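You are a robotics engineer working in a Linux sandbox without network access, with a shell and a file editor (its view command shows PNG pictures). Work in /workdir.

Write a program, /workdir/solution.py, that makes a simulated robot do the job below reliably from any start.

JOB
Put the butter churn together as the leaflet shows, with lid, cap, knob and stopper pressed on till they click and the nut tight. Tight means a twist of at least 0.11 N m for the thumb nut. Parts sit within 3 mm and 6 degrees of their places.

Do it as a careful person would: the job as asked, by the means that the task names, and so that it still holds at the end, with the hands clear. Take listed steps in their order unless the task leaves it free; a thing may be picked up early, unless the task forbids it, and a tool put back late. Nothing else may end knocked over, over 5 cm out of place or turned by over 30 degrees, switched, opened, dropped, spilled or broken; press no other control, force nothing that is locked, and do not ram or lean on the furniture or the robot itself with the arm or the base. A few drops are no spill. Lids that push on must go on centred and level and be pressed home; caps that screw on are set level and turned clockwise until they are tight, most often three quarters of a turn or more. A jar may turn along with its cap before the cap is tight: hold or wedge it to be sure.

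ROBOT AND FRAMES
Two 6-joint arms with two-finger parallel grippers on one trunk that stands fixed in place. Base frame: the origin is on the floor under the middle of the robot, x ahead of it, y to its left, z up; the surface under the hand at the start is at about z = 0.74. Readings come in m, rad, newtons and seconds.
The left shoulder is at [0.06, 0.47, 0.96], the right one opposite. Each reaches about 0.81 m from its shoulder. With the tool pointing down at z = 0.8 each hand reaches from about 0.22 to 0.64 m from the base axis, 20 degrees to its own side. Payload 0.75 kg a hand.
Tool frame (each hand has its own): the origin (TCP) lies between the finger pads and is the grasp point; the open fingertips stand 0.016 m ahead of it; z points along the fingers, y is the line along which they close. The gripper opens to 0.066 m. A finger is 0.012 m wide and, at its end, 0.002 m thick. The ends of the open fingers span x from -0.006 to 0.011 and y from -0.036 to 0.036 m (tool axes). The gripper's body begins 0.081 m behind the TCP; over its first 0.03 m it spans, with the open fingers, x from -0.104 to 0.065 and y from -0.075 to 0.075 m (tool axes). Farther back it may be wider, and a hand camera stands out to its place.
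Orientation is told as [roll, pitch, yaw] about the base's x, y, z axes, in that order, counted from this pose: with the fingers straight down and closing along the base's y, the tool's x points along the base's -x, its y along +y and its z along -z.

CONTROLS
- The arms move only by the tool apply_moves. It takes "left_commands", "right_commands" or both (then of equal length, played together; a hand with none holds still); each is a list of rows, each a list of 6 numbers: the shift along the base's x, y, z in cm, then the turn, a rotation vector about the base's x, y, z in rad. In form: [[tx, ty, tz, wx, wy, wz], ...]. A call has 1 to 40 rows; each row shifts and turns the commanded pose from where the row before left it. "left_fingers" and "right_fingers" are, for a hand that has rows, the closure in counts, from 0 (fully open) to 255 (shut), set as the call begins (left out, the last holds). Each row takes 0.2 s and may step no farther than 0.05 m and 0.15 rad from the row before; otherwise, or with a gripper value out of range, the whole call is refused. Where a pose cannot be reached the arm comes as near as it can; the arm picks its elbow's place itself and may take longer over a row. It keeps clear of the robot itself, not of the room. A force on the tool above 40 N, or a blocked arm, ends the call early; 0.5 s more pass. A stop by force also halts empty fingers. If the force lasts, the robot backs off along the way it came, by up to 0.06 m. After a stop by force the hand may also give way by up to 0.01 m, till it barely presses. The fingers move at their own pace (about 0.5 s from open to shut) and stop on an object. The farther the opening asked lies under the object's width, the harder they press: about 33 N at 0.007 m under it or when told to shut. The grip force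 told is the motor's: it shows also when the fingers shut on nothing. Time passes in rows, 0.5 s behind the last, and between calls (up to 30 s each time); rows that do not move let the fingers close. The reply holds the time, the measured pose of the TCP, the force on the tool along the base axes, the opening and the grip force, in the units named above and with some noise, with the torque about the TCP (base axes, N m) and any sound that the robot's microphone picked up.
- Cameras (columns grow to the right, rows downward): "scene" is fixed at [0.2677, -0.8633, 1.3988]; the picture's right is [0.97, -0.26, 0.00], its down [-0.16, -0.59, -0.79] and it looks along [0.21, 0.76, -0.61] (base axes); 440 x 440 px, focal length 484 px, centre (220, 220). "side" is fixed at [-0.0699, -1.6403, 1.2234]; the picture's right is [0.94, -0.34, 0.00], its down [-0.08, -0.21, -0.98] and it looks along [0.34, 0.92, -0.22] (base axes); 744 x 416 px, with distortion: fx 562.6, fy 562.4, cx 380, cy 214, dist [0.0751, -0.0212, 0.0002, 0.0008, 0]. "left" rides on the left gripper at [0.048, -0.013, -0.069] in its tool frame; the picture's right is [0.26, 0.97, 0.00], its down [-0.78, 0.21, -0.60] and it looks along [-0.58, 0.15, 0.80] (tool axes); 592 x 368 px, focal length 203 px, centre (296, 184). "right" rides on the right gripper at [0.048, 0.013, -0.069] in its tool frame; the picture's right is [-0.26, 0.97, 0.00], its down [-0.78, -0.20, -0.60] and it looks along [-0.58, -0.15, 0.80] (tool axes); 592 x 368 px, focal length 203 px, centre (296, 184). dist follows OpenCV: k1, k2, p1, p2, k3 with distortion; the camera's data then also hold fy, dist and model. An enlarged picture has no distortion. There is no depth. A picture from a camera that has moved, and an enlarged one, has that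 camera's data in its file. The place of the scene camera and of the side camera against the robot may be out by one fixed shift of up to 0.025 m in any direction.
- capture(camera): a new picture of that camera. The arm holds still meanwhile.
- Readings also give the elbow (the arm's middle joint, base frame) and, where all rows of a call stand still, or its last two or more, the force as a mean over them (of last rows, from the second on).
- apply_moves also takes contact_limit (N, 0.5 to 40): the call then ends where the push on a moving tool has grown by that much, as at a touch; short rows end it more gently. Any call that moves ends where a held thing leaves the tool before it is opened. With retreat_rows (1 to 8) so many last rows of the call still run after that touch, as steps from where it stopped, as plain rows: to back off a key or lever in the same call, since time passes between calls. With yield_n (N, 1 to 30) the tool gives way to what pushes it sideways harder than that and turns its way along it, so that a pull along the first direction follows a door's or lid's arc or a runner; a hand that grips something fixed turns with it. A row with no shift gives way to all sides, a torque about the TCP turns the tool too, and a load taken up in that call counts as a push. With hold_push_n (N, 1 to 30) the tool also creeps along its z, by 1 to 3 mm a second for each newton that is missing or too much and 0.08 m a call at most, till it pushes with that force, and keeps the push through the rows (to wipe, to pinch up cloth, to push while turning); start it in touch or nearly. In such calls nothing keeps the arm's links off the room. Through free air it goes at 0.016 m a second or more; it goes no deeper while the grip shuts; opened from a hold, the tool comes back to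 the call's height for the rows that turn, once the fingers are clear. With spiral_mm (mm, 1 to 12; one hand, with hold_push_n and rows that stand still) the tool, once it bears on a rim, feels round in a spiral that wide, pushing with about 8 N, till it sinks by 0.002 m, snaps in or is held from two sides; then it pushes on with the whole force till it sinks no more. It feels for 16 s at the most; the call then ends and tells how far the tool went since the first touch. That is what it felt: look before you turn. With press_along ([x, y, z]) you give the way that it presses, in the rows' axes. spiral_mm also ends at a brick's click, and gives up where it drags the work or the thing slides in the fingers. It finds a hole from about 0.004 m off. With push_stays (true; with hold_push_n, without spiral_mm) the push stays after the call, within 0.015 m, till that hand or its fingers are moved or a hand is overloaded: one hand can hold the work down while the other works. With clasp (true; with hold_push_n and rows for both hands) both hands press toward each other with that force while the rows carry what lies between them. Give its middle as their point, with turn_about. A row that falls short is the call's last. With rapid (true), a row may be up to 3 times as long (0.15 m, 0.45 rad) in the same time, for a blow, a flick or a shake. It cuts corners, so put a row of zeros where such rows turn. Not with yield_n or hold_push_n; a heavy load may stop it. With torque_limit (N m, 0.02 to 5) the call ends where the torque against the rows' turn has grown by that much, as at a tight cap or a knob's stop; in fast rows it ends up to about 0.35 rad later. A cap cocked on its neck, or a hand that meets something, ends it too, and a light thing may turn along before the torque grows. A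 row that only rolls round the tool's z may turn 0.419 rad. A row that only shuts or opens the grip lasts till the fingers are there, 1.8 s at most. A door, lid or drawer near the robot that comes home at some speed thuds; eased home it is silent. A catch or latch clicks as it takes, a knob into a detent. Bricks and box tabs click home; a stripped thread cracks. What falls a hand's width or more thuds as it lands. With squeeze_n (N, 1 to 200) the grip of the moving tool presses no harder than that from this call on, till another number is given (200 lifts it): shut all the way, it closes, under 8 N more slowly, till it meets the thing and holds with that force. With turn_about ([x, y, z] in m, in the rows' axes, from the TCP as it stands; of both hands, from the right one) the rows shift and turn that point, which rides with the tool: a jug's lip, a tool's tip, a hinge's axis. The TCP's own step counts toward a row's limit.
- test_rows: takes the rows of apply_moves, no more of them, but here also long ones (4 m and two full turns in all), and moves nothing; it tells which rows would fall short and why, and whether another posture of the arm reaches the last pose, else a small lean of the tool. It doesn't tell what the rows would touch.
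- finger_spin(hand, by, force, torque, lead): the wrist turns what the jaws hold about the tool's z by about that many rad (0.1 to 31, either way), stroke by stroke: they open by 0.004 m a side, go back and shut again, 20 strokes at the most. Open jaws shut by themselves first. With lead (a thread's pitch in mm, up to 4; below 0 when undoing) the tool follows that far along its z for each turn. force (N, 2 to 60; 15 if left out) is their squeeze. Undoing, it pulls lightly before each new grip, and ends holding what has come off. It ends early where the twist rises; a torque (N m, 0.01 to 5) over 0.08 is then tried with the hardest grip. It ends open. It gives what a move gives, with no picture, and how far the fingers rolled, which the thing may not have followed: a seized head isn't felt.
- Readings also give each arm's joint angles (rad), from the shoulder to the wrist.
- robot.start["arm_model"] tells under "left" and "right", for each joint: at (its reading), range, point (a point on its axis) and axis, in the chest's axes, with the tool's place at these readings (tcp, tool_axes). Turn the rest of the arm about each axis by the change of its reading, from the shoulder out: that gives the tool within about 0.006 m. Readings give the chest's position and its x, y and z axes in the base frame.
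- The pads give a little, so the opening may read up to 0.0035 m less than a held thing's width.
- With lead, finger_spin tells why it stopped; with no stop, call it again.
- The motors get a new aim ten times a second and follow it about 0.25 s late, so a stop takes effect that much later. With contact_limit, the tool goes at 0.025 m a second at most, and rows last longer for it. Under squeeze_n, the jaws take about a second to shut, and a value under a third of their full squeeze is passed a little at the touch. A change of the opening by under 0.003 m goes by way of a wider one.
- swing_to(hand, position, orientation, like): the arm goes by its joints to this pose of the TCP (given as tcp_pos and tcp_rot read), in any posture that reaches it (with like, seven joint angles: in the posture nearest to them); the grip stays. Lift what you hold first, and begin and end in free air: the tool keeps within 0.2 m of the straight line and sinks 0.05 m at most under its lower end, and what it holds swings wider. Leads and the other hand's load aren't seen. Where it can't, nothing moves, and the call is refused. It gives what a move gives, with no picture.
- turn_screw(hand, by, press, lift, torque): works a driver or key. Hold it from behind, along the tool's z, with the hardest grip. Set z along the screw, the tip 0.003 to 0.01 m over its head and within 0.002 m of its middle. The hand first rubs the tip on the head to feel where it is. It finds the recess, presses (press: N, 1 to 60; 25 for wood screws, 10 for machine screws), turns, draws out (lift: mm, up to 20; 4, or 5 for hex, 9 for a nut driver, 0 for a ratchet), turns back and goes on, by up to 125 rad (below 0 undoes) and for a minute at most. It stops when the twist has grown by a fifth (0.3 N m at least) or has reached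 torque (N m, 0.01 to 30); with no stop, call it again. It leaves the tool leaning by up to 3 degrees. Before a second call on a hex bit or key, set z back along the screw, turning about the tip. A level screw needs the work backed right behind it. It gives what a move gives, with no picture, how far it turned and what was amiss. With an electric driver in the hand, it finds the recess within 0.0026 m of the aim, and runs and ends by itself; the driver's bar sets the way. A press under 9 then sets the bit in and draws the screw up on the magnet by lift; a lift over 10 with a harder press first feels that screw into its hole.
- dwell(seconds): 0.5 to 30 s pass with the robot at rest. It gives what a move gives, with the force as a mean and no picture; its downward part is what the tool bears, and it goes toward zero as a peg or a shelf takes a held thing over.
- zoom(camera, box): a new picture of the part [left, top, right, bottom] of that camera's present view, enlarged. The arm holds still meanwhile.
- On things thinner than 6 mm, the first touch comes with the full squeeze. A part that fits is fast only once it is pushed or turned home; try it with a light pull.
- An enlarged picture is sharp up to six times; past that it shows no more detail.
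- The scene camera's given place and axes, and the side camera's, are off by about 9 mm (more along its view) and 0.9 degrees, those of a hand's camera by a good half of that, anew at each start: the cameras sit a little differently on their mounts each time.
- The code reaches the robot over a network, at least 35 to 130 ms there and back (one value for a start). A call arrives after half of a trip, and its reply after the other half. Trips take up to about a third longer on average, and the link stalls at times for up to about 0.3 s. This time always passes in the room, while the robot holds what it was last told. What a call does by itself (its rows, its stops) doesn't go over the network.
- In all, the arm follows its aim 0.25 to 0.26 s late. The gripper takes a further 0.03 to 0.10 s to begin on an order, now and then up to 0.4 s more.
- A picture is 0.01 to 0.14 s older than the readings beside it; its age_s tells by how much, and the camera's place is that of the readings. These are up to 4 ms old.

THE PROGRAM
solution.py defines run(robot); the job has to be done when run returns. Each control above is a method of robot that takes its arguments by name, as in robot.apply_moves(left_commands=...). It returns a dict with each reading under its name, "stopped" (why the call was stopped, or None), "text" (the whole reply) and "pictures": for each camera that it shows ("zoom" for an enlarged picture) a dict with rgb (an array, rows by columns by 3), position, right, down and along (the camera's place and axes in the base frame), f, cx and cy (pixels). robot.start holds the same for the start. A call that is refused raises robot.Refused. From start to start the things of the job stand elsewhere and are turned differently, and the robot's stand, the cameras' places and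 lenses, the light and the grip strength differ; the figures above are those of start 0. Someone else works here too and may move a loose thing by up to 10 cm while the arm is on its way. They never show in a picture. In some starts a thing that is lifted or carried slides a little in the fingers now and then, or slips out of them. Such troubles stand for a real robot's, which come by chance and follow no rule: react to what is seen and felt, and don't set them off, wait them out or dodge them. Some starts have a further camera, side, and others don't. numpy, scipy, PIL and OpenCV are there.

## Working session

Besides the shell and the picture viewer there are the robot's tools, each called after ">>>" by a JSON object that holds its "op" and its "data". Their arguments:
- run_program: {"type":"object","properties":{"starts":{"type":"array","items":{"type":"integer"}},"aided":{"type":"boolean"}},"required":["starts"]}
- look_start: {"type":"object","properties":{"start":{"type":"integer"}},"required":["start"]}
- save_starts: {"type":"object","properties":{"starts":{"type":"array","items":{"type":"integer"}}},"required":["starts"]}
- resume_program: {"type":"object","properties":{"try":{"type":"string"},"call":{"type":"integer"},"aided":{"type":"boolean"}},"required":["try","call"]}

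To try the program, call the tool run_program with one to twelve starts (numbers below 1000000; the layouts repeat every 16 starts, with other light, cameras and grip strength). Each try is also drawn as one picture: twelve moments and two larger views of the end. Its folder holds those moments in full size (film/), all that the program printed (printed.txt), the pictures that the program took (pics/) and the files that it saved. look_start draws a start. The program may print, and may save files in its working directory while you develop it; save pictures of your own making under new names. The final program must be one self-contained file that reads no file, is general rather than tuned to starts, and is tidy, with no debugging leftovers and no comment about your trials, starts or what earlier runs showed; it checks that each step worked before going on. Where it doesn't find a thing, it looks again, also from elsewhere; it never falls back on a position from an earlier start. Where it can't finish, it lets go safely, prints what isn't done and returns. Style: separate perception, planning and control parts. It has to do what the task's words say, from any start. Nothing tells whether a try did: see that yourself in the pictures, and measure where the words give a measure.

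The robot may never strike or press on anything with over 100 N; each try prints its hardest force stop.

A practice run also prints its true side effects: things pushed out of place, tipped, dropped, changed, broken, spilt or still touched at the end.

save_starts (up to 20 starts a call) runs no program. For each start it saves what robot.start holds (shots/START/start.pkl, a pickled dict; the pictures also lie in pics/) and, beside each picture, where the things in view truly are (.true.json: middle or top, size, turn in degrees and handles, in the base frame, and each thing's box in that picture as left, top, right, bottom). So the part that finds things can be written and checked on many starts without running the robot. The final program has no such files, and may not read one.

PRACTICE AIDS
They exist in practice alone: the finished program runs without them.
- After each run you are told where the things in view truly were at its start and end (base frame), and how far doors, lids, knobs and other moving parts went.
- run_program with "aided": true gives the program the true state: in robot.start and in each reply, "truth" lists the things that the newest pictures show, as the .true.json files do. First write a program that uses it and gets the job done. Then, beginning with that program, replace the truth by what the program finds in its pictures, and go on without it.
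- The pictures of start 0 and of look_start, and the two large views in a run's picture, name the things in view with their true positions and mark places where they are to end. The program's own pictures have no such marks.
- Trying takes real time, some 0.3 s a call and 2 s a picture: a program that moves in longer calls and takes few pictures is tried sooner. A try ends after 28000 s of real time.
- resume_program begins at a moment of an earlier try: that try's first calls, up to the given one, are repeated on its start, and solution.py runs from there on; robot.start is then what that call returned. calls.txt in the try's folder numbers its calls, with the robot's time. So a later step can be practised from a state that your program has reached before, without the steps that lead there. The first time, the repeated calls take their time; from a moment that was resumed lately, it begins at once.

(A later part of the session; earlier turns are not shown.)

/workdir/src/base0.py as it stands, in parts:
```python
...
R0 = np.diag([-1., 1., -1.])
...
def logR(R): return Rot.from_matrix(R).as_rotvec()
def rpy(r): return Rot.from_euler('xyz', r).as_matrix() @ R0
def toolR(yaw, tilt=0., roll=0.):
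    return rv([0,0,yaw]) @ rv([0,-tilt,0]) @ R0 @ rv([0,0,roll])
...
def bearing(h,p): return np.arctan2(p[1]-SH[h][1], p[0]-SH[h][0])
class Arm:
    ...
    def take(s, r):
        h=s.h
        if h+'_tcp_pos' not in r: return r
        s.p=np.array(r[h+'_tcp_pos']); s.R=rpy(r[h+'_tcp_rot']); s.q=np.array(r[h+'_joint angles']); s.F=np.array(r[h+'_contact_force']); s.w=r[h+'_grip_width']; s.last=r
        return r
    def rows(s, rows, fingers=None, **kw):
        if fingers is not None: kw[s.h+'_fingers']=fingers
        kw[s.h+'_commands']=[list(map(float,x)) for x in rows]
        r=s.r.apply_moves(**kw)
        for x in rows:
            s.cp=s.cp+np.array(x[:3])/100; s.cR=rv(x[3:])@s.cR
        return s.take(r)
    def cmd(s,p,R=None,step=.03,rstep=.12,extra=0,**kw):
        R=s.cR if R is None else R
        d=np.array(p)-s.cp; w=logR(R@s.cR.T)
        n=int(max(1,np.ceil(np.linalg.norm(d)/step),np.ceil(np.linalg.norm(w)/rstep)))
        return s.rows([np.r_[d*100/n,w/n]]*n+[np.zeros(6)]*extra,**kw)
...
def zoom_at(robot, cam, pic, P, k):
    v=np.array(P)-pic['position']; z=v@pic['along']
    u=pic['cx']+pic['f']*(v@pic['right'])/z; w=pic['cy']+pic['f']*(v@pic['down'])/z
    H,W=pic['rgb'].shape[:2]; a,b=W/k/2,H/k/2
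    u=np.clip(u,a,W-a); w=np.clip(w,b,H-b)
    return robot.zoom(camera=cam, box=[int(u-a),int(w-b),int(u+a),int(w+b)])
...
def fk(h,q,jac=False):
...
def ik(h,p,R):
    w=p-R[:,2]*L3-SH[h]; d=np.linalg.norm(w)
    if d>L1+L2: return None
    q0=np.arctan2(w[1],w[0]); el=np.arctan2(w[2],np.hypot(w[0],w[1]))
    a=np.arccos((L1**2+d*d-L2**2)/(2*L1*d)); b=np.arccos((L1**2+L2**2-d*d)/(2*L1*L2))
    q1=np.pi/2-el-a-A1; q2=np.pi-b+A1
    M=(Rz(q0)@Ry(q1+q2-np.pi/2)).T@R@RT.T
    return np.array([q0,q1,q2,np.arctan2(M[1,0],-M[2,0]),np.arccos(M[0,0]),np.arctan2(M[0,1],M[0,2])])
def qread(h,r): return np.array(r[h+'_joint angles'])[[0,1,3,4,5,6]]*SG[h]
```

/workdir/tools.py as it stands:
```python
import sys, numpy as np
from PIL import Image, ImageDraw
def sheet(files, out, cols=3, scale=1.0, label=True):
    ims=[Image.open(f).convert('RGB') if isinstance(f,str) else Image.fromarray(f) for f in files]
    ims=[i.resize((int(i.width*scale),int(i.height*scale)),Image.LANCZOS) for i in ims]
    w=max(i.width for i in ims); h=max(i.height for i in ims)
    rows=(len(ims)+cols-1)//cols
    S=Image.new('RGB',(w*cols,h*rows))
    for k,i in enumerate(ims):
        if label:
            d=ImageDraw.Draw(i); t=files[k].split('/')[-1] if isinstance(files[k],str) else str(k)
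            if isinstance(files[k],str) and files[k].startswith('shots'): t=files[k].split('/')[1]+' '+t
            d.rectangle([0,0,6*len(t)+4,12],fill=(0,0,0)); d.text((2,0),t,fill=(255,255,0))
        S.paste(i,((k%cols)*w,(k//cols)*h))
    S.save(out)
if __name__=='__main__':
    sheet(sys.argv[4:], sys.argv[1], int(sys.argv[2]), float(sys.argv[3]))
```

```bash
cd /workdir; cat >> src/base0.py <<'EOF'
def swing(robot,A,p,R):
    r=robot.swing_to(hand=A.h,position=list(map(float,p)),orientation=list(Rot.from_matrix(R@R0).as_euler('xyz')))
    A.cp,A.cR=np.array(p,float),R; return A.take(r)
def goto(A,p,R=None,n=3,**kw):
    R=A.cR if R is None else R
    A.cmd(p,R,extra=1,**kw)
    for i in range(n):
        e=np.array(p)-A.p
        if np.linalg.norm(e)<.002: break
        A.cmd(A.cp+e,extra=1)
def tr(robot,name):
    return [t for t in robot.start['truth'] if name in t['name']][0]
LOG=open('log.txt','w') if os.path.exists('.link') else None
def log(*a): print(*a,file=LOG,flush=True)
EOF
cat > exp4.py <<'EOF'
def run(robot):
    np.set_printoptions(suppress=True, linewidth=200, precision=4)
    A=Arm(robot,'right',None); L=Arm(robot,'left',None); out=[]
    swing(robot,L,[.36,.30,1.05],toolR(-.5,0))
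    swing(robot,A,[.30,-.25,.93],toolR(0,0)); goto(A,[.30,-.25,.93])
    sc=robot.start['pictures']['scene']; sd=robot.start['pictures']['side']
    for f in (0,100,200,255):
        A.rows([np.zeros(6)]*4,fingers=f)
        log(f,A.w,A.last['right_grip_force'])
        out.append((A.w,A.p,A.R,robot.capture(camera='right')['pictures']['right'],robot.zoom(camera='right',box=[197,80,395,203])['pictures']['zoom']))
    A.rows([np.zeros(6)]*4,fingers=0)
    for yaw in (-.3,1.25):
        goto(A,[.30,-.25,.93],toolR(yaw,0))
        out.append((A.w,A.p,A.R,zoom_at(robot,'side',sd,A.p+[0,0,.06],4)['pictures']['zoom'],zoom_at(robot,'side',sd,A.p,6)['pictures']['zoom']))
    pickle.dump(out,open('fing.pkl','wb'))
    c=np.array(tr(robot,'jar')['centre']); b=bearing('right',c); R=toolR(b,.3)
    g=c+R[:,1]*-.054; g[2]=.86
    goto(A,g+[0,0,.08],R,fingers=100); robot.capture(camera='right')
    goto(A,g); robot.capture(camera='right')
    A.rows([np.zeros(6)]*5,fingers=255); log(A.last['text'])
    goto(A,g+[0,0,.05]); robot.capture(camera='right'); A.rows([np.zeros(6)]*5); log(A.last['text'])
    c2=np.array([.32,0,.86]); R=toolR(bearing('right',c2),.3); g=c2-R[:,1]*.054
    goto(A,g+[0,0,.05],R); A.cmd(A.cp-[0,0,.07],step=.005); log(A.last['text'])
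    A.rows([np.zeros(6)]*5,fingers=100)
    A.cmd(A.cp+[0,0,.12]); robot.capture(camera='right'); robot.capture(camera='scene')
EOF
cat src/base0.py exp4.py > solution.py
```

```text
(no output)
```

>>> {"op": "run_program", "data": {"starts": [0], "aided": true}}

```text
start 0: the program ran to its end; ended at 49 s after 51 calls; force stops 0; side effects: none; picture: runs/008_start0/film.png
truly, at the start (base frame, m): churn jar middle [0.438, -0.024, 0.805], turned 177.0 degrees; churn paddle middle [0.423, 0.212, 0.822], turned 142.0 degrees; small gear middle [0.576, -0.279, 0.753], turned -115.0 degrees; crank wheel middle [0.628, -0.395, 0.771], turned 19.0 degrees; churn lid middle [0.442, 0.406, 0.777], turned -101.0 degrees; shaft cap middle [0.461, -0.371, 0.754], turned 146.0 degrees; thumb nut middle [0.622, -0.189, 0.754], turned 154.0 degrees; crank knob middle [0.658, -0.096, 0.756], turned -125.0 degrees; filler stopper middle [0.559, -0.525, 0.751], turned -61.0 degrees; parts board middle [0.535, 0.319, 0.753], turned -84.0 degrees; parts board middle [0.572, -0.337, 0.744], turned -90.0 degrees
truly, at the end (base frame, m): churn jar middle [0.331, 0.0, 0.805], turned -175.0 degrees; churn paddle middle [0.423, 0.212, 0.822], turned 142.0 degrees; small gear middle [0.576, -0.279, 0.753], turned -115.0 degrees; crank wheel middle [0.628, -0.395, 0.771], turned 19.0 degrees; churn lid middle [0.442, 0.406, 0.777], turned -101.0 degrees; shaft cap middle [0.461, -0.371, 0.754], turned 146.0 degrees; thumb nut middle [0.622, -0.189, 0.754], turned 154.0 degrees; crank knob middle [0.658, -0.096, 0.756], turned -125.0 degrees; filler stopper middle [0.559, -0.525, 0.751], turned -61.0 degrees; parts board middle [0.535, 0.319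, 0.753], turned -84.0 degrees; parts board middle [0.572, -0.337, 0.744], turned -90.0 degrees
```

```bash
cd /workdir; head -4 runs/008_start0/log.txt; grep -E "^(right_(tcp|contact|grip|mean)|sound|time)" runs/008_start0/log.txt | tr '\n' ' '; python3 - <<'EOF'
import pickle,glob
from tools import sheet
o=pickle.load(open('runs/008_start0/fing.pkl','rb'))
sheet([o[0][3]['rgb'],o[0][4]['rgb'],o[2][3]['rgb'],o[2][4]['rgb'],o[3][3]['rgb'],o[3][4]['rgb']],'tmp/a.png',2,1.0)
import numpy as np
g=lambda a:(255*(a/255.)**.55).astype(np.uint8)
sheet([g(o[4][3]['rgb']),g(o[4][4]['rgb']),g(o[5][3]['rgb']),g(o[5][4]['rgb'])],'tmp/b.png',2,1.0)
f=sorted(glob.glob('runs/008_start0/pics/*.png'))[-5:]
sheet(f,'tmp/c.png',3,.8)
EOF
```

```text
0 0.066 0.1
100 0.0399 0.0
200 0.014 0.0
255 0.0 26.2
time: 31.4 right_tcp_pos: [0.4786, -0.0567, 0.8657] right_tcp_rot: [0.003, -0.277, 0.873] right_contact_force: [-13.2, -12.1, 0.4] right_mean force: [-14.12, -13.7, -0.07] right_grip_width: 0.0033 right_grip_force: 32.5 time: 37.2 right_tcp_pos: [0.4795, -0.0591, 0.9083] right_tcp_rot: [0.005, -0.231, 0.873] right_contact_force: [16.2, 14.7, -4.7] right_mean force: [17.53, 15.84, -4.24] right_grip_width: 0.0032 right_grip_force: 33.0 time: 45.6 right_tcp_pos: [0.3705, -0.0256, 0.8703] right_tcp_rot: [-0.003, -0.274, 1.072] right_contact_force: [3.6, 3.8, 3.1] right_grip_width: 0.0032 right_grip_force: 33.4 
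```

View /workdir/tmp/a.png

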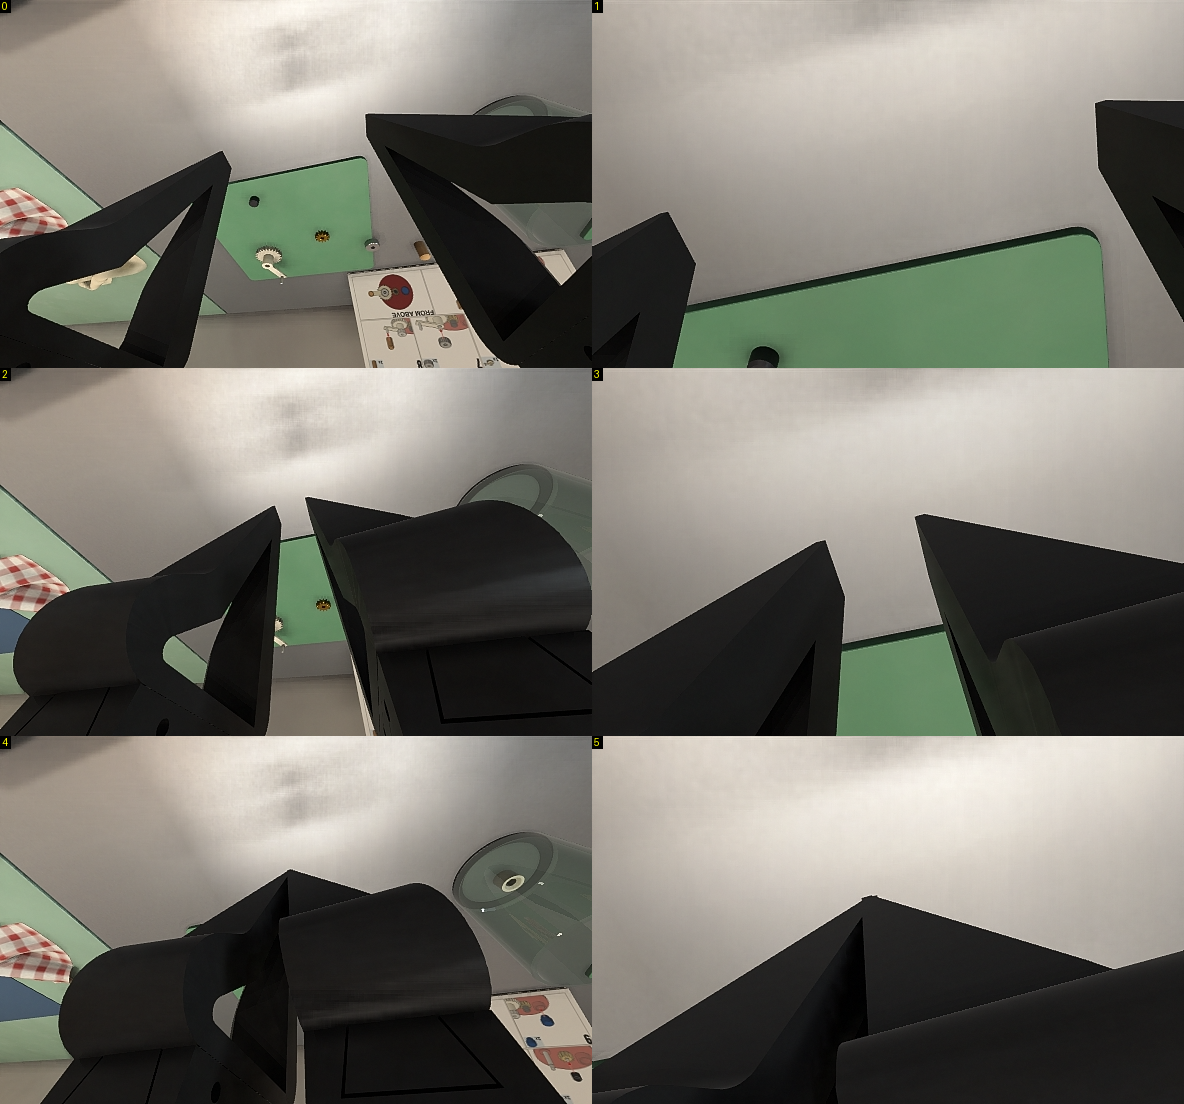

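View /workdir/tmp/b.png

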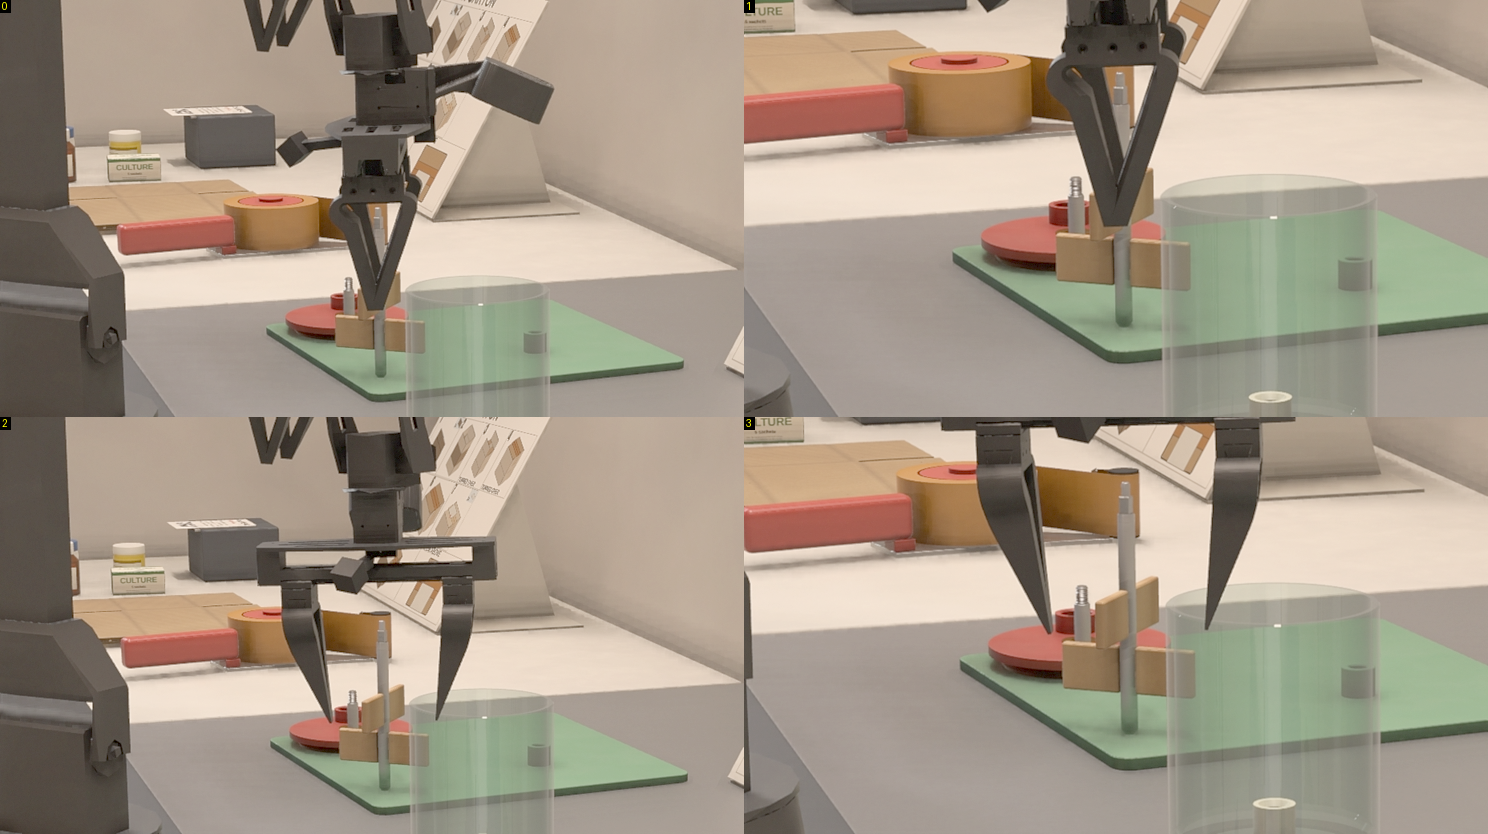

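View /workdir/tmp/c.png

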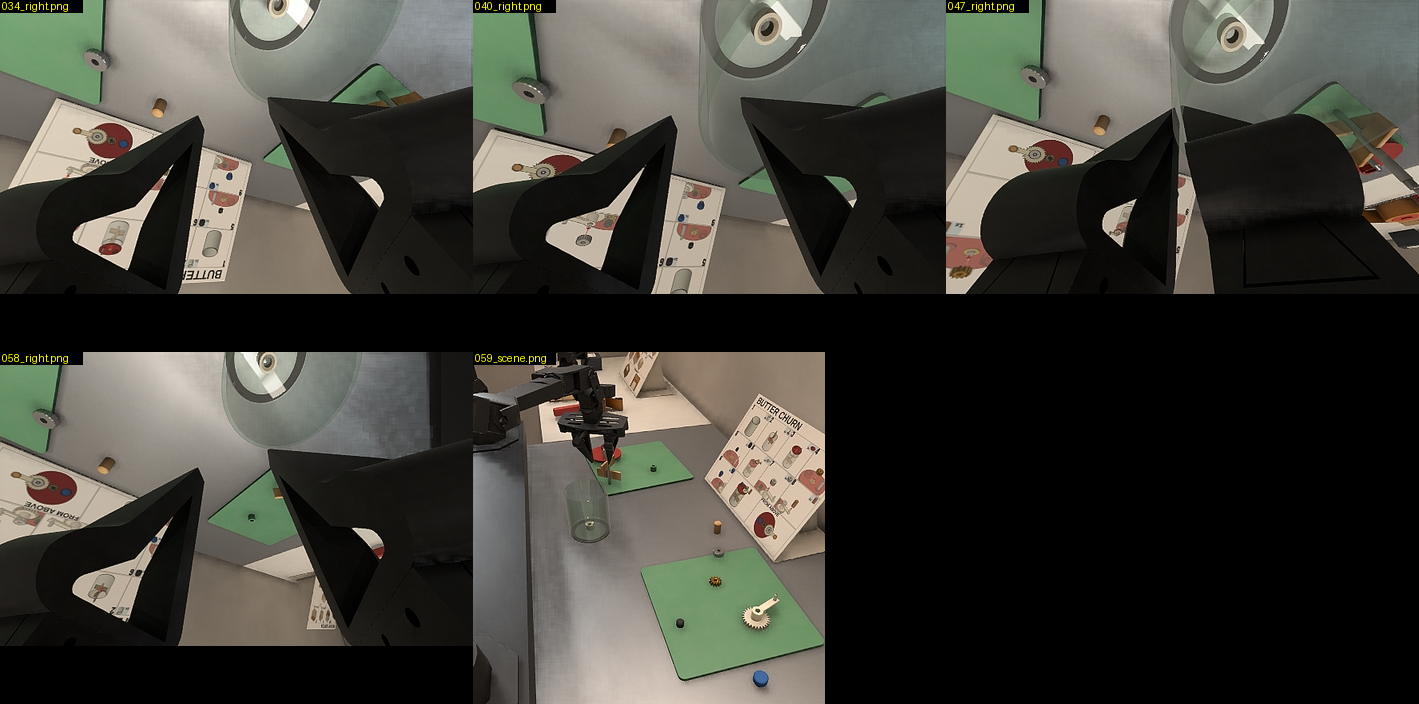

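```bash
cd /workdir; cat > exp5.py <<'EOF'
def run(robot):
    np.set_printoptions(suppress=True, linewidth=200, precision=4)
    out=[]; rng=np.random.default_rng(1)
    T={'left':(np.array([.50,.50,.85]),toolR(0,0)),'right':(np.array([.33,-.02,.95]),toolR(1.0,0))}
    T['left']=(np.array([.28,.62,.85]),toolR(.5,0)) if tr(robot,'jar')['centre'][0]<.45 else (np.array([.66,.6,.88]),toolR(.2,.5))
    for h in T:
        p,R=T[h]
        r=robot.swing_to(hand=h,position=list(p),orientation=list(Rot.from_matrix(R@R0).as_euler('xyz')))
    q0={h:ik(h,*T[h]) for h in T}; cur=dict(T)
    D=np.array([.003,.022,.011,.005,.007,.005])
    def play(tag,seq):
        kw={}; qc={}
        for h in T:
            rows=[]
            for d in seq:
                qc[h]=q0[h]+d; p,R=fk(h,qc[h]); rows.append(list(np.r_[(p-cur[h][0])*100,logR(R@cur[h][1].T)])); cur[h]=(p,R)
            kw[h+'_commands']=rows
        r=robot.apply_moves(**kw)
        out.append((tag,qc,{a:b for a,b in r.items() if a!='pictures'}))
    for it in range(10):
        for sg in (1,-1):
            t=rng.uniform(-.004,.004,6); s=sg*np.array([1,1,-1,1,-1,1])
            back=t-s*(D+.010); end=t+s*D
            play(('step',sg),[back]*3+[end]*2)
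            play(('ramp',sg),[back]*3+[back+(end-back)*k/4 for k in range(1,5)]+[end])
        play(('dith',0),[t+s*D*a*(-1)**k for k,a in enumerate(np.linspace(1.8,.5,10)) for _ in range(2)]+[t])
        play(('dith1',0),[t+s*D*a*(-1)**k for k,a in enumerate(np.linspace(3,.8,16))]+[t])
    play(('step',0),[back]*3+[end]*2)
    for i in range(3):
        r=robot.dwell(seconds=3); out.append((('creep',i),out[-1][1],{a:b for a,b in r.items() if a!='pictures'}))
    pickle.dump(out,open('log.pkl','wb'))
EOF
cat src/base0.py exp5.py > solution.py
```

```text
(no output)
```

>>> {"op": "run_program", "data": {"starts": [0,2], "aided": true}}

```text
start 0: the program crashed; ended at 16 s after 8 calls; force stops 0; side effects: none; picture: runs/009_start0/film.png
truly, at the start (base frame, m): churn jar middle [0.438, -0.024, 0.805], turned 177.0 degrees; churn paddle middle [0.423, 0.212, 0.822], turned 142.0 degrees; small gear middle [0.576, -0.279, 0.753], turned -115.0 degrees; crank wheel middle [0.628, -0.395, 0.771], turned 19.0 degrees; churn lid middle [0.442, 0.406, 0.777], turned -101.0 degrees; shaft cap middle [0.461, -0.371, 0.754], turned 146.0 degrees; thumb nut middle [0.622, -0.189, 0.754], turned 154.0 degrees; crank knob middle [0.658, -0.096, 0.756], turned -125.0 degrees; filler stopper middle [0.559, -0.525, 0.751], turned -61.0 degrees; parts board middle [0.535, 0.319, 0.753], turned -84.0 degrees; parts board middle [0.572, -0.337, 0.744], turned -90.0 degrees
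truly, at the end (base frame, m): churn jar middle [0.438, -0.024, 0.805], turned 177.0 degrees; churn paddle middle [0.423, 0.212, 0.822], turned 142.0 degrees; small gear middle [0.576, -0.279, 0.753], turned -115.0 degrees; crank wheel middle [0.628, -0.395, 0.771], turned 19.0 degrees; churn lid middle [0.442, 0.406, 0.777], turned -101.0 degrees; shaft cap middle [0.461, -0.371, 0.754], turned 146.0 degrees; thumb nut middle [0.622, -0.189, 0.754], turned 154.0 degrees; crank knob middle [0.658, -0.096, 0.756], turned -125.0 degrees; filler stopper middle [0.559, -0.525, 0.751], turned -61.0 degrees; red tape gun middle [0.441, 0.877, 0.769], turned 10.0 degrees; parts board middle [0.535, 0.319, 0.753], turned -84.0 degrees; parts board middle [0.572, -0.337, 0.744], turned -90.0 degrees
Traceback (most recent call last):
  File "solution.py", line 104, in run
    play(('dith1',0),[t+s*D*a*(-1)**k for k,a in enumerate(np.linspace(3,.8,16))]+[t])
    ~~~~^^^^^^^^^^^^^^^^^^^^^^^^^^^^^^^^^^^^^^^^^^^^^^^^^^^^^^^^^^^^^^^^^^^^^^^^^^^^^^
  File "solution.py", line 95, in play
    r=robot.apply_moves(**kw)
Refused: row 2 steps farther than a row can; nothing moved

start 2: the program crashed; ended at 17 s after 8 calls; force stops 0; side effects: none; picture: runs/009_start2/film.png
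truly, at the start (base frame, m): churn jar middle [0.478, -0.152, 0.805], turned 96.0 degrees; churn paddle middle [0.625, -0.029, 0.814], turned 91.0 degrees; small gear middle [0.569, -0.163, 0.745], turned 171.0 degrees; crank wheel middle [0.631, -0.504, 0.771], turned -131.0 degrees; churn lid middle [0.492, 0.31, 0.777], turned 45.0 degrees; shaft cap middle [0.527, -0.529, 0.754], turned 119.0 degrees; thumb nut middle [0.484, -0.46, 0.754], turned -9.0 degrees; crank knob middle [0.788, -0.417, 0.756], turned -24.0 degrees; filler stopper middle [0.42, -0.397, 0.759], turned -57.0 degrees; parts board middle [0.557, -0.481, 0.744], turned -84.0 degrees; parts board middle [0.534, 0.222, 0.753], turned -106.0 degrees
truly, at the end (base frame, m): churn jar middle [0.478, -0.152, 0.805], turned 96.0 degrees; churn paddle middle [0.625, -0.029, 0.814], turned 91.0 degrees; small gear middle [0.569, -0.163, 0.745], turned 171.0 degrees; crank wheel middle [0.631, -0.504, 0.771], turned -131.0 degrees; churn lid middle [0.492, 0.31, 0.777], turned 45.0 degrees; shaft cap middle [0.527, -0.529, 0.754], turned 119.0 degrees; thumb nut middle [0.484, -0.46, 0.754], turned -9.0 degrees; crank knob middle [0.788, -0.417, 0.756], turned -24.0 degrees; filler stopper middle [0.42, -0.397, 0.759], turned -57.0 degrees; red tape gun middle [0.441, 0.777, 0.769], turned 10.0 degrees; parts board middle [0.534, 0.222, 0.753], turned -106.0 degrees
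Traceback (most recent call last):
  File "solution.py", line 104, in run
    play(('dith1',0),[t+s*D*a*(-1)**k for k,a in enumerate(np.linspace(3,.8,16))]+[t])
    ~~~~^^^^^^^^^^^^^^^^^^^^^^^^^^^^^^^^^^^^^^^^^^^^^^^^^^^^^^^^^^^^^^^^^^^^^^^^^^^^^^
  File "solution.py", line 95, in play
    r=robot.apply_moves(**kw)
Refused: row 2 steps farther than a row can; nothing moved
```

```bash
cd /workdir; python3 - <<'EOF'
exec(open('src/base0.py').read())
np.set_printoptions(suppress=True,precision=1,linewidth=200)
for s in (0,2):
  out=pickle.load(open(f'runs/009_start{s}/log.pkl','rb'))
  for h in ('left','right'):
    G={}
    for tag,qc,r in out:
        q=ik(h,np.array(r[h+'_tcp_pos']),rpy(r[h+'_tcp_rot']))
        G.setdefault(tag,[]).append(np.r_[qc[h]-q,fk(h,qc[h])[0]-r[h+'_tcp_pos']]*1e3)
    print(s,h,np.round(q,2).tolist())
    for t,v in G.items():
        if len(v)>1 or h=='right': print('  ',t,np.mean(v,0),np.std(v,0) if len(v)>1 else '')
EOF
```

```text
Traceback (most recent call last):
  File "<stdin>", line 4, in <module>
FileNotFoundError: [Errno 2] No such file or directory: 'runs/009_start0/log.pkl'
```

```bash
cd /workdir; sed -i 's/np.linspace(3,.8,16)/np.linspace(2.0,.6,16)/; s/    D=np.array(\[.003,.022,.011,.005,.007,.005\])/    D=np.array([.003,.019,.011,.005,.007,.005])/' exp5.py; sed -i 's/        r=robot.apply_moves(\*\*kw)/        r=robot.apply_moves(**kw,rapid=tag[0]=="dith1")/' exp5.py; cat src/base0.py exp5.py > solution.py; cat > an5.py <<'EOF'
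import sys
exec(open('src/base0.py').read())
np.set_printoptions(suppress=True,precision=1,linewidth=200)
for f in sys.argv[1:]:
  out=pickle.load(open(f+'/log.pkl','rb'))
  for h in ('left','right'):
    G={}
    for tag,qc,r in out:
        q=ik(h,np.array(r[h+'_tcp_pos']),rpy(r[h+'_tcp_rot']))
        G.setdefault(tag,[]).append(np.r_[qc[h]-q,fk(h,qc[h])[0]-r[h+'_tcp_pos']]*1e3)
    print(f,h,np.round(q,2).tolist())
    for t,v in G.items():
        if len(v)>1 or h=='right': print('  ',t,np.mean(v,0),np.std(v,0) if len(v)>1 else '')
EOF
```

```text
(no output)
```

>>> {"op": "run_program", "data": {"starts": [0], "aided": true}}

```text
start 0: the program ran to its end; ended at 177 s after 66 calls; force stops 0; side effects: none; picture: runs/010_start0/film.png
truly, at the start (base frame, m): churn jar middle [0.438, -0.024, 0.805], turned 177.0 degrees; churn paddle middle [0.423, 0.212, 0.822], turned 142.0 degrees; small gear middle [0.576, -0.279, 0.753], turned -115.0 degrees; crank wheel middle [0.628, -0.395, 0.771], turned 19.0 degrees; churn lid middle [0.442, 0.406, 0.777], turned -101.0 degrees; shaft cap middle [0.461, -0.371, 0.754], turned 146.0 degrees; thumb nut middle [0.622, -0.189, 0.754], turned 154.0 degrees; crank knob middle [0.658, -0.096, 0.756], turned -125.0 degrees; filler stopper middle [0.559, -0.525, 0.751], turned -61.0 degrees; parts board middle [0.535, 0.319, 0.753], turned -84.0 degrees; parts board middle [0.572, -0.337, 0.744], turned -90.0 degrees
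truly, at the end (base frame, m): churn jar middle [0.438, -0.024, 0.805], turned 177.0 degrees; churn paddle middle [0.423, 0.212, 0.822], turned 142.0 degrees; small gear middle [0.576, -0.279, 0.753], turned -115.0 degrees; crank wheel middle [0.628, -0.395, 0.771], turned 19.0 degrees; churn lid middle [0.442, 0.406, 0.777], turned -101.0 degrees; shaft cap middle [0.461, -0.371, 0.754], turned 146.0 degrees; thumb nut middle [0.622, -0.189, 0.754], turned 154.0 degrees; crank knob middle [0.658, -0.096, 0.756], turned -125.0 degrees; filler stopper middle [0.559, -0.525, 0.751], turned -61.0 degrees; red tape gun middle [0.441, 0.877, 0.769], turned 10.0 degrees; parts board middle [0.535, 0.319, 0.753], turned -84.0 degrees; parts board middle [0.572, -0.337, 0.744], turned -90.0 degrees
```

```bash
cd /workdir; python3 an5.py runs/010_start0
```

```text
runs/010_start0 left [0.59, -0.02, 2.38, -0.0, 0.8, 0.09]
   ('step', 1) [ 4.2  1.9 -9.8  1.3 -7.3  4.3  3.7  4.1  1.5] [2.1 2.6 3.9 2.3 3.1 3.3 0.9 0.6 0.5]
   ('ramp', 1) [  4.2   2.7 -10.9   1.6  -7.2   6.4   3.9   4.3   1.5] [2.7 1.8 1.4 2.4 3.  4.6 0.3 0.5 0.6]
   ('step', -1) [  0.1 -27.1   1.6  -5.3   1.7   0.5   2.1   0.5   6.7] [3.2 2.1 1.7 3.2 3.6 5.8 0.3 0.6 0.6]
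   ('ramp', -1) [  2.1 -28.    2.2  -4.8   0.9   2.1   1.8   1.    6.9] [2.2 1.6 1.8 2.  2.9 3.  0.4 0.3 0.5]
   ('dith', 0) [  1.9 -13.   -5.1  -2.3  -2.2   3.2   3.2   2.4   4.5] [2.6 2.7 2.6 2.4 3.5 4.9 0.6 0.4 0.8]
   ('dith1', 0) [  2.8 -11.2  -4.6  -2.5  -3.5   3.8   3.    2.5   3.9] [1.8 1.5 2.3 1.6 2.8 3.1 0.7 0.4 0.4]
runs/010_start0 right [1.03, 0.65, 1.01, -0.0, 1.52, 0.03]
   ('step', 1) [  0.9  -8.1 -10.4   2.6  -5.    1.8   0.9   3.5   7.3] [1.8 5.8 9.8 1.5 4.3 3.9 0.9 1.3 0.9]
   ('ramp', 1) [ 1.3 -8.2 -9.7  2.4 -5.4  1.1  0.7  3.5  7.2] [1.1 1.3 2.1 1.5 2.4 2.2 0.4 0.5 0.5]
   ('step', -1) [ -2.7 -49.7   5.9  -2.9   1.7  -4.4   1.3  -1.8  24.2] [2.  3.2 5.7 1.9 5.4 2.8 0.5 1.  1. ]
   ('ramp', -1) [ -2.7 -50.    6.   -3.6   2.1  -4.3   1.3  -1.9  24.3] [1.4 2.6 3.8 1.8 2.5 2.3 0.5 0.7 0.8]
   ('dith', 0) [ -1.3 -28.1  -2.4   0.2  -0.7  -2.    1.2   0.7  15.4] [1.8 3.  7.5 1.7 3.4 2.  0.7 1.2 1.6]
   ('dith1', 0) [ -1.3 -25.6  -2.    0.6  -0.9  -2.    1.    0.6  14. ] [1.5 2.4 5.1 1.7 2.8 2.  0.4 0.9 1.3]
   ('step', 0) [ -3.5 -46.3  -5.2  -1.9   9.7  -7.6   1.8  -1.2  25.7] 
   ('creep', 0) [ -2.9 -45.8  -3.1  -1.9   5.1  -7.1   1.8  -0.7  24.8] 
   ('creep', 1) [ -2.6 -44.1  -3.6  -1.8   6.   -6.8   1.6  -0.7  24.1] 
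   ('creep', 2) [ -2.1 -43.5  -1.8  -1.8   3.5  -6.2   1.4  -0.5  23.2] 
```

```bash
cd /workdir; python3 - <<'EOF'
exec(open('src/base0.py').read())
np.set_printoptions(suppress=True,precision=1,linewidth=200)
log=pickle.load(open(f'runs/007_start0/log.pkl','rb')); h='right'
for k,qc,r in log[:26]:
    q=qread(h,r); print(k,(qc[h]-q)*1e3,(q-log[-1][1][h])*1e3,(fk(h,q)[0]-r[h+'_tcp_pos'])*1e3, logR(fk(h,q)[1]@rpy(r[h+'_tcp_rot']).T)*1e3)
EOF
sed -i "s/q=ik(h,np.array(r\[h+'_tcp_pos'\]),rpy(r\[h+'_tcp_rot'\]))/q=qread(h,r)/" an5.py; python3 an5.py runs/010_start0
```

```text
1 [  2.4  -4.8 -18.7   2.    8.1   4.4] [-0.4  8.8 14.7  3.  -3.1  0.6] [0.7 0.4 0.1] [-0.5 -1.7  1.8]
2 [ -0.6  -5.8 -19.7   3.   11.1   3.4] [ 4.6 13.8 11.7  7.  -1.1  6.6] [-0.1  0.1 -0.5] [-1.9  0.1  0.6]
3 [ -0.6  -8.8 -11.7   5.    4.1   0.4] [ 6.6 20.8 -0.3 10.  10.9 14.6] [-0.3  0.3 -0.8] [-0.4  0.9  1.5]
4 [  1.4  -7.8 -11.7  -1.   -1.9   5.4] [ 6.6 23.8 -4.3 21.  21.9 14.6] [-0.3  0.3 -0.2] [-1.9  1.3  1.2]
5 [  2.4  -7.8 -13.7   2.    3.1   1.4] [ 7.6 27.8 -6.3 23.  21.9 23.6] [ 0.5  0.  -0.4] [-1.6  0.5  0.2]
6 [  4.4  -3.8 -16.7   4.    8.1   4.4] [ 7.6 27.8 -7.3 26.  21.9 25.6] [ 0.6  0.  -0.2] [ 1.   1.2 -1. ]
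7 [  2.4  -9.8 -14.7   0.    4.1   7.4] [ 11.6  37.8 -13.3  35.   30.9  27.6] [-0.3  0.2 -0.6] [-0.8  1.3 -0. ]
8 [  4.4  -5.8 -18.7   2.    9.1   4.4] [ 11.6  37.8 -13.3  38.   30.9  35.6] [ 0.   0.2 -0.7] [-1.9  0.3  1. ]
7 [  2.4  -9.8 -13.7  -2.    4.1  -0.6] [ 11.6  37.8 -14.3  37.   30.9  35.6] [ 0.1  0.3 -0.5] [-0.5  0.6  1. ]
6 [  0.4 -13.8  -9.7  -5.   -0.9  -0.6] [ 11.6  37.8 -14.3  35.   30.9  30.6] [ 0.2 -0.1 -0.5] [-2.3  1.   1.1]
5 [ -1.6 -17.8  -5.7  -1.    3.1  -5.6] [ 11.6  37.8 -14.3  26.   21.9  30.6] [ 0.6 -0.  -0. ] [-1.  -1.6 -0.9]
4 [  0.4 -21.8  -2.7  -6.    0.1   1.4] [  7.6  37.8 -13.3  26.   19.9  18.6] [ 0.2  0.1 -0.1] [-1.2 -0.7  0.1]
3 [ -1.6 -25.8  -2.7  -4.    0.1  -3.6] [ 7.6 37.8 -9.3 19.  14.9 18.6] [-0.1  0.2 -0.3] [0.2 0.8 1.1]
2 [ -2.6 -29.8   1.3   0.   -4.9   0.4] [ 6.6 37.8 -9.3 10.  14.9  9.6] [ 0.2  0.1 -0.2] [-1.1 -0.2 -0.4]
1 [ -2.6 -33.8   0.3   0.   -2.9  -2.6] [ 4.6 37.8 -4.3  5.   7.9  7.6] [ 0.7  0.1 -0.3] [ 0.6  0.1 -0.3]
0 [ -0.6 -37.8   4.3  -5.   -7.9  -6.6] [ 0.6 37.8 -4.3  5.   7.9  6.6] [ 0.8  0.1 -0.2] [ 0.6  0.1 -1.3]
-1 [ -1.6 -41.8   3.3  -7.   -3.9  -0.6] [-0.4 37.8  0.7  2.  -1.1 -4.4] [-0.   0.4 -0.3] [ 0.2  1.1 -0.2]
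-2 [ -1.6 -44.8   1.3  -8.   -3.9  -3.6] [-2.4 36.8  6.7 -2.  -6.1 -6.4] [-0.   0.1 -0.6] [-2.5  0.5  2.1]
-3 [ -3.6 -48.8   2.3  -3.   -4.9  -1.6] [ -2.4  36.8   9.7 -12.  -10.1 -13.4] [-0.4  0.3 -0.4] [-0.3  1.9  0.7]
-4 [ -2.6 -45.8  -4.7   1.    0.1  -3.6] [ -5.4  29.8  20.7 -21.  -20.1 -16.4] [ 0.2 -0.1 -1. ] [-2.   0.9  0.6]
-5 [ -2.6 -47.8  -1.7  -4.    0.1   2.4] [ -7.4  27.8  21.7 -21.  -25.1 -27.4] [-0.3  0.2 -0.8] [-1.1  0.7  2.7]
-6 [ -0.6 -49.8   2.3   1.   -4.9   0.4] [-11.4  25.8  21.7 -31.  -25.1 -30.4] [-0.1  0.5 -0.2] [ 0.6 -0.2  0.5]
-7 [ -1.6 -50.8   6.3  -4.   -5.9  -4.6] [-12.4  22.8  21.7 -31.  -29.1 -30.4] [ 0.3  0.7 -0.1] [1.9 0.2 1.6]
-8 [ -3.6 -50.8   6.3  -2.   -5.9  -2.6] [-12.4  18.8  25.7 -38.  -34.1 -37.4] [-0.5  0.7 -0.5] [0.4 0.1 2.4]
-7 [ -1.6 -45.8  -0.7   2.    1.1   2.4] [-12.4  17.8  28.7 -37.  -36.1 -37.4] [-0.2  0.6 -0.6] [-0.5  0.6  1.4]
-6 [  0.4 -41.8  -4.7   3.    6.1  -1.6] [-12.4  17.8  28.7 -33.  -36.1 -28.4] [-0.4  0.8 -0.8] [-0.3  0.3  1.1]
runs/010_start0 left [0.6, -0.02, 2.38, -0.0, 0.8, 0.09]
   ('step', 1) [ 4.6 -0.4 -8.   0.6 -7.4  4.4  3.7  4.1  1.5] [1.9 2.6 3.9 2.  4.  2.5 0.9 0.6 0.5]
   ('ramp', 1) [ 4.1  0.4 -9.3  1.5 -7.6  5.5  3.9  4.3  1.5] [3.  2.  1.4 2.5 2.8 5.1 0.3 0.5 0.6]
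   ('step', -1) [ -0.1 -29.8   2.8  -5.5   2.1   0.6   2.1   0.5   6.7] [3.2 2.2 2.2 2.9 4.1 4.9 0.3 0.6 0.6]
   ('ramp', -1) [  2.1 -30.6   3.6  -5.4   1.2   1.3   1.8   1.    6.9] [2.1 1.9 1.8 2.2 2.6 2.9 0.4 0.3 0.5]
   ('dith', 0) [  2.2 -15.1  -3.6  -2.4  -2.2   2.7   3.2   2.4   4.5] [2.7 2.4 2.3 1.6 3.4 4.1 0.6 0.4 0.8]
   ('dith1', 0) [  3.2 -13.4  -3.1  -2.9  -4.5   3.    3.    2.5   3.9] [1.7 1.9 2.6 1.8 3.1 2.7 0.7 0.4 0.4]
runs/010_start0 right [1.03, 0.65, 1.01, -0.0, 1.52, 0.03]
   ('step', 1) [  1.4 -10.   -8.7   2.9  -5.1   2.8   0.9   3.5   7.3] [ 2.   6.1 10.1  1.4  5.1  3.6  0.9  1.3  0.9]
   ('ramp', 1) [  1.6 -10.1  -7.9   2.3  -6.4   2.3   0.7   3.5   7.2] [1.2 1.7 2.3 1.3 2.2 1.8 0.4 0.5 0.5]
   ('step', -1) [ -2.5 -52.1   8.3  -2.9   0.8  -3.2   1.3  -1.8  24.2] [1.8 3.2 5.8 1.6 6.  2.8 0.5 1.  1. ]
   ('ramp', -1) [ -2.8 -52.1   8.6  -3.4   1.6  -3.8   1.3  -1.9  24.3] [1.4 2.6 3.8 1.8 2.6 2.2 0.5 0.7 0.8]
   ('dith', 0) [ -1.4 -29.7  -0.9  -0.1  -1.   -1.1   1.2   0.7  15.4] [1.6 3.7 7.8 1.7 3.7 2.1 0.7 1.2 1.6]
   ('dith1', 0) [ -1.4 -27.8   0.2   0.4  -2.1  -1.5   1.    0.6  14. ] [1.7 2.8 5.2 1.3 2.  2.6 0.4 0.9 1.3]
   ('step', 0) [ -4.  -51.8   0.3  -2.6   5.4  -6.    1.8  -1.2  25.7] 
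   ('creep', 0) [ -2.  -47.8   0.3  -2.6   4.4  -6.    1.8  -0.7  24.8] 
   ('creep', 1) [ -2.  -45.8   0.3  -2.6   4.4  -6.    1.6  -0.7  24.1] 
   ('creep', 2) [ -2.  -45.8   0.3  -0.6   2.4  -6.    1.4  -0.5  23.2] 
```

```bash
cd /workdir; python3 - <<'EOF'
import pickle,numpy as np,cv2
from tools import sheet
ims=[]
for s in range(16):
    st=pickle.load(open(f'shots/{s}/start.pkl','rb')); p=st['pictures']['scene']
    k=280
    X,Y=np.meshgrid(np.arange(1.05,.1,-1/k),np.arange(.7,-.7,-1/k),indexing='ij')
    v=np.stack([X,Y,X*0+.74],-1)-p['position']; z=v@p['along']
    im=cv2.remap(p['rgb'],(p['cx']+p['f']*(v@p['right'])/z).astype('f4'),(p['cy']+p['f']*(v@p['down'])/z).astype('f4'),cv2.INTER_LINEAR)
    for x in np.arange(.2,1.05,.1):
        for y in np.arange(-.6,.65,.1): cv2.circle(im,(int((.7-y)*k),int((1.05-x)*k)),1,(255,255,0) if abs(y)>.01 else (255,0,255),-1)
        cv2.putText(im,'%.1f'%x,(0,int((1.05-x)*k)+4),0,.35,(0,255,255))
    ims.append(im)
sheet(ims,'tmp/a.png',4)
EOF
```

```text
(no output)
```

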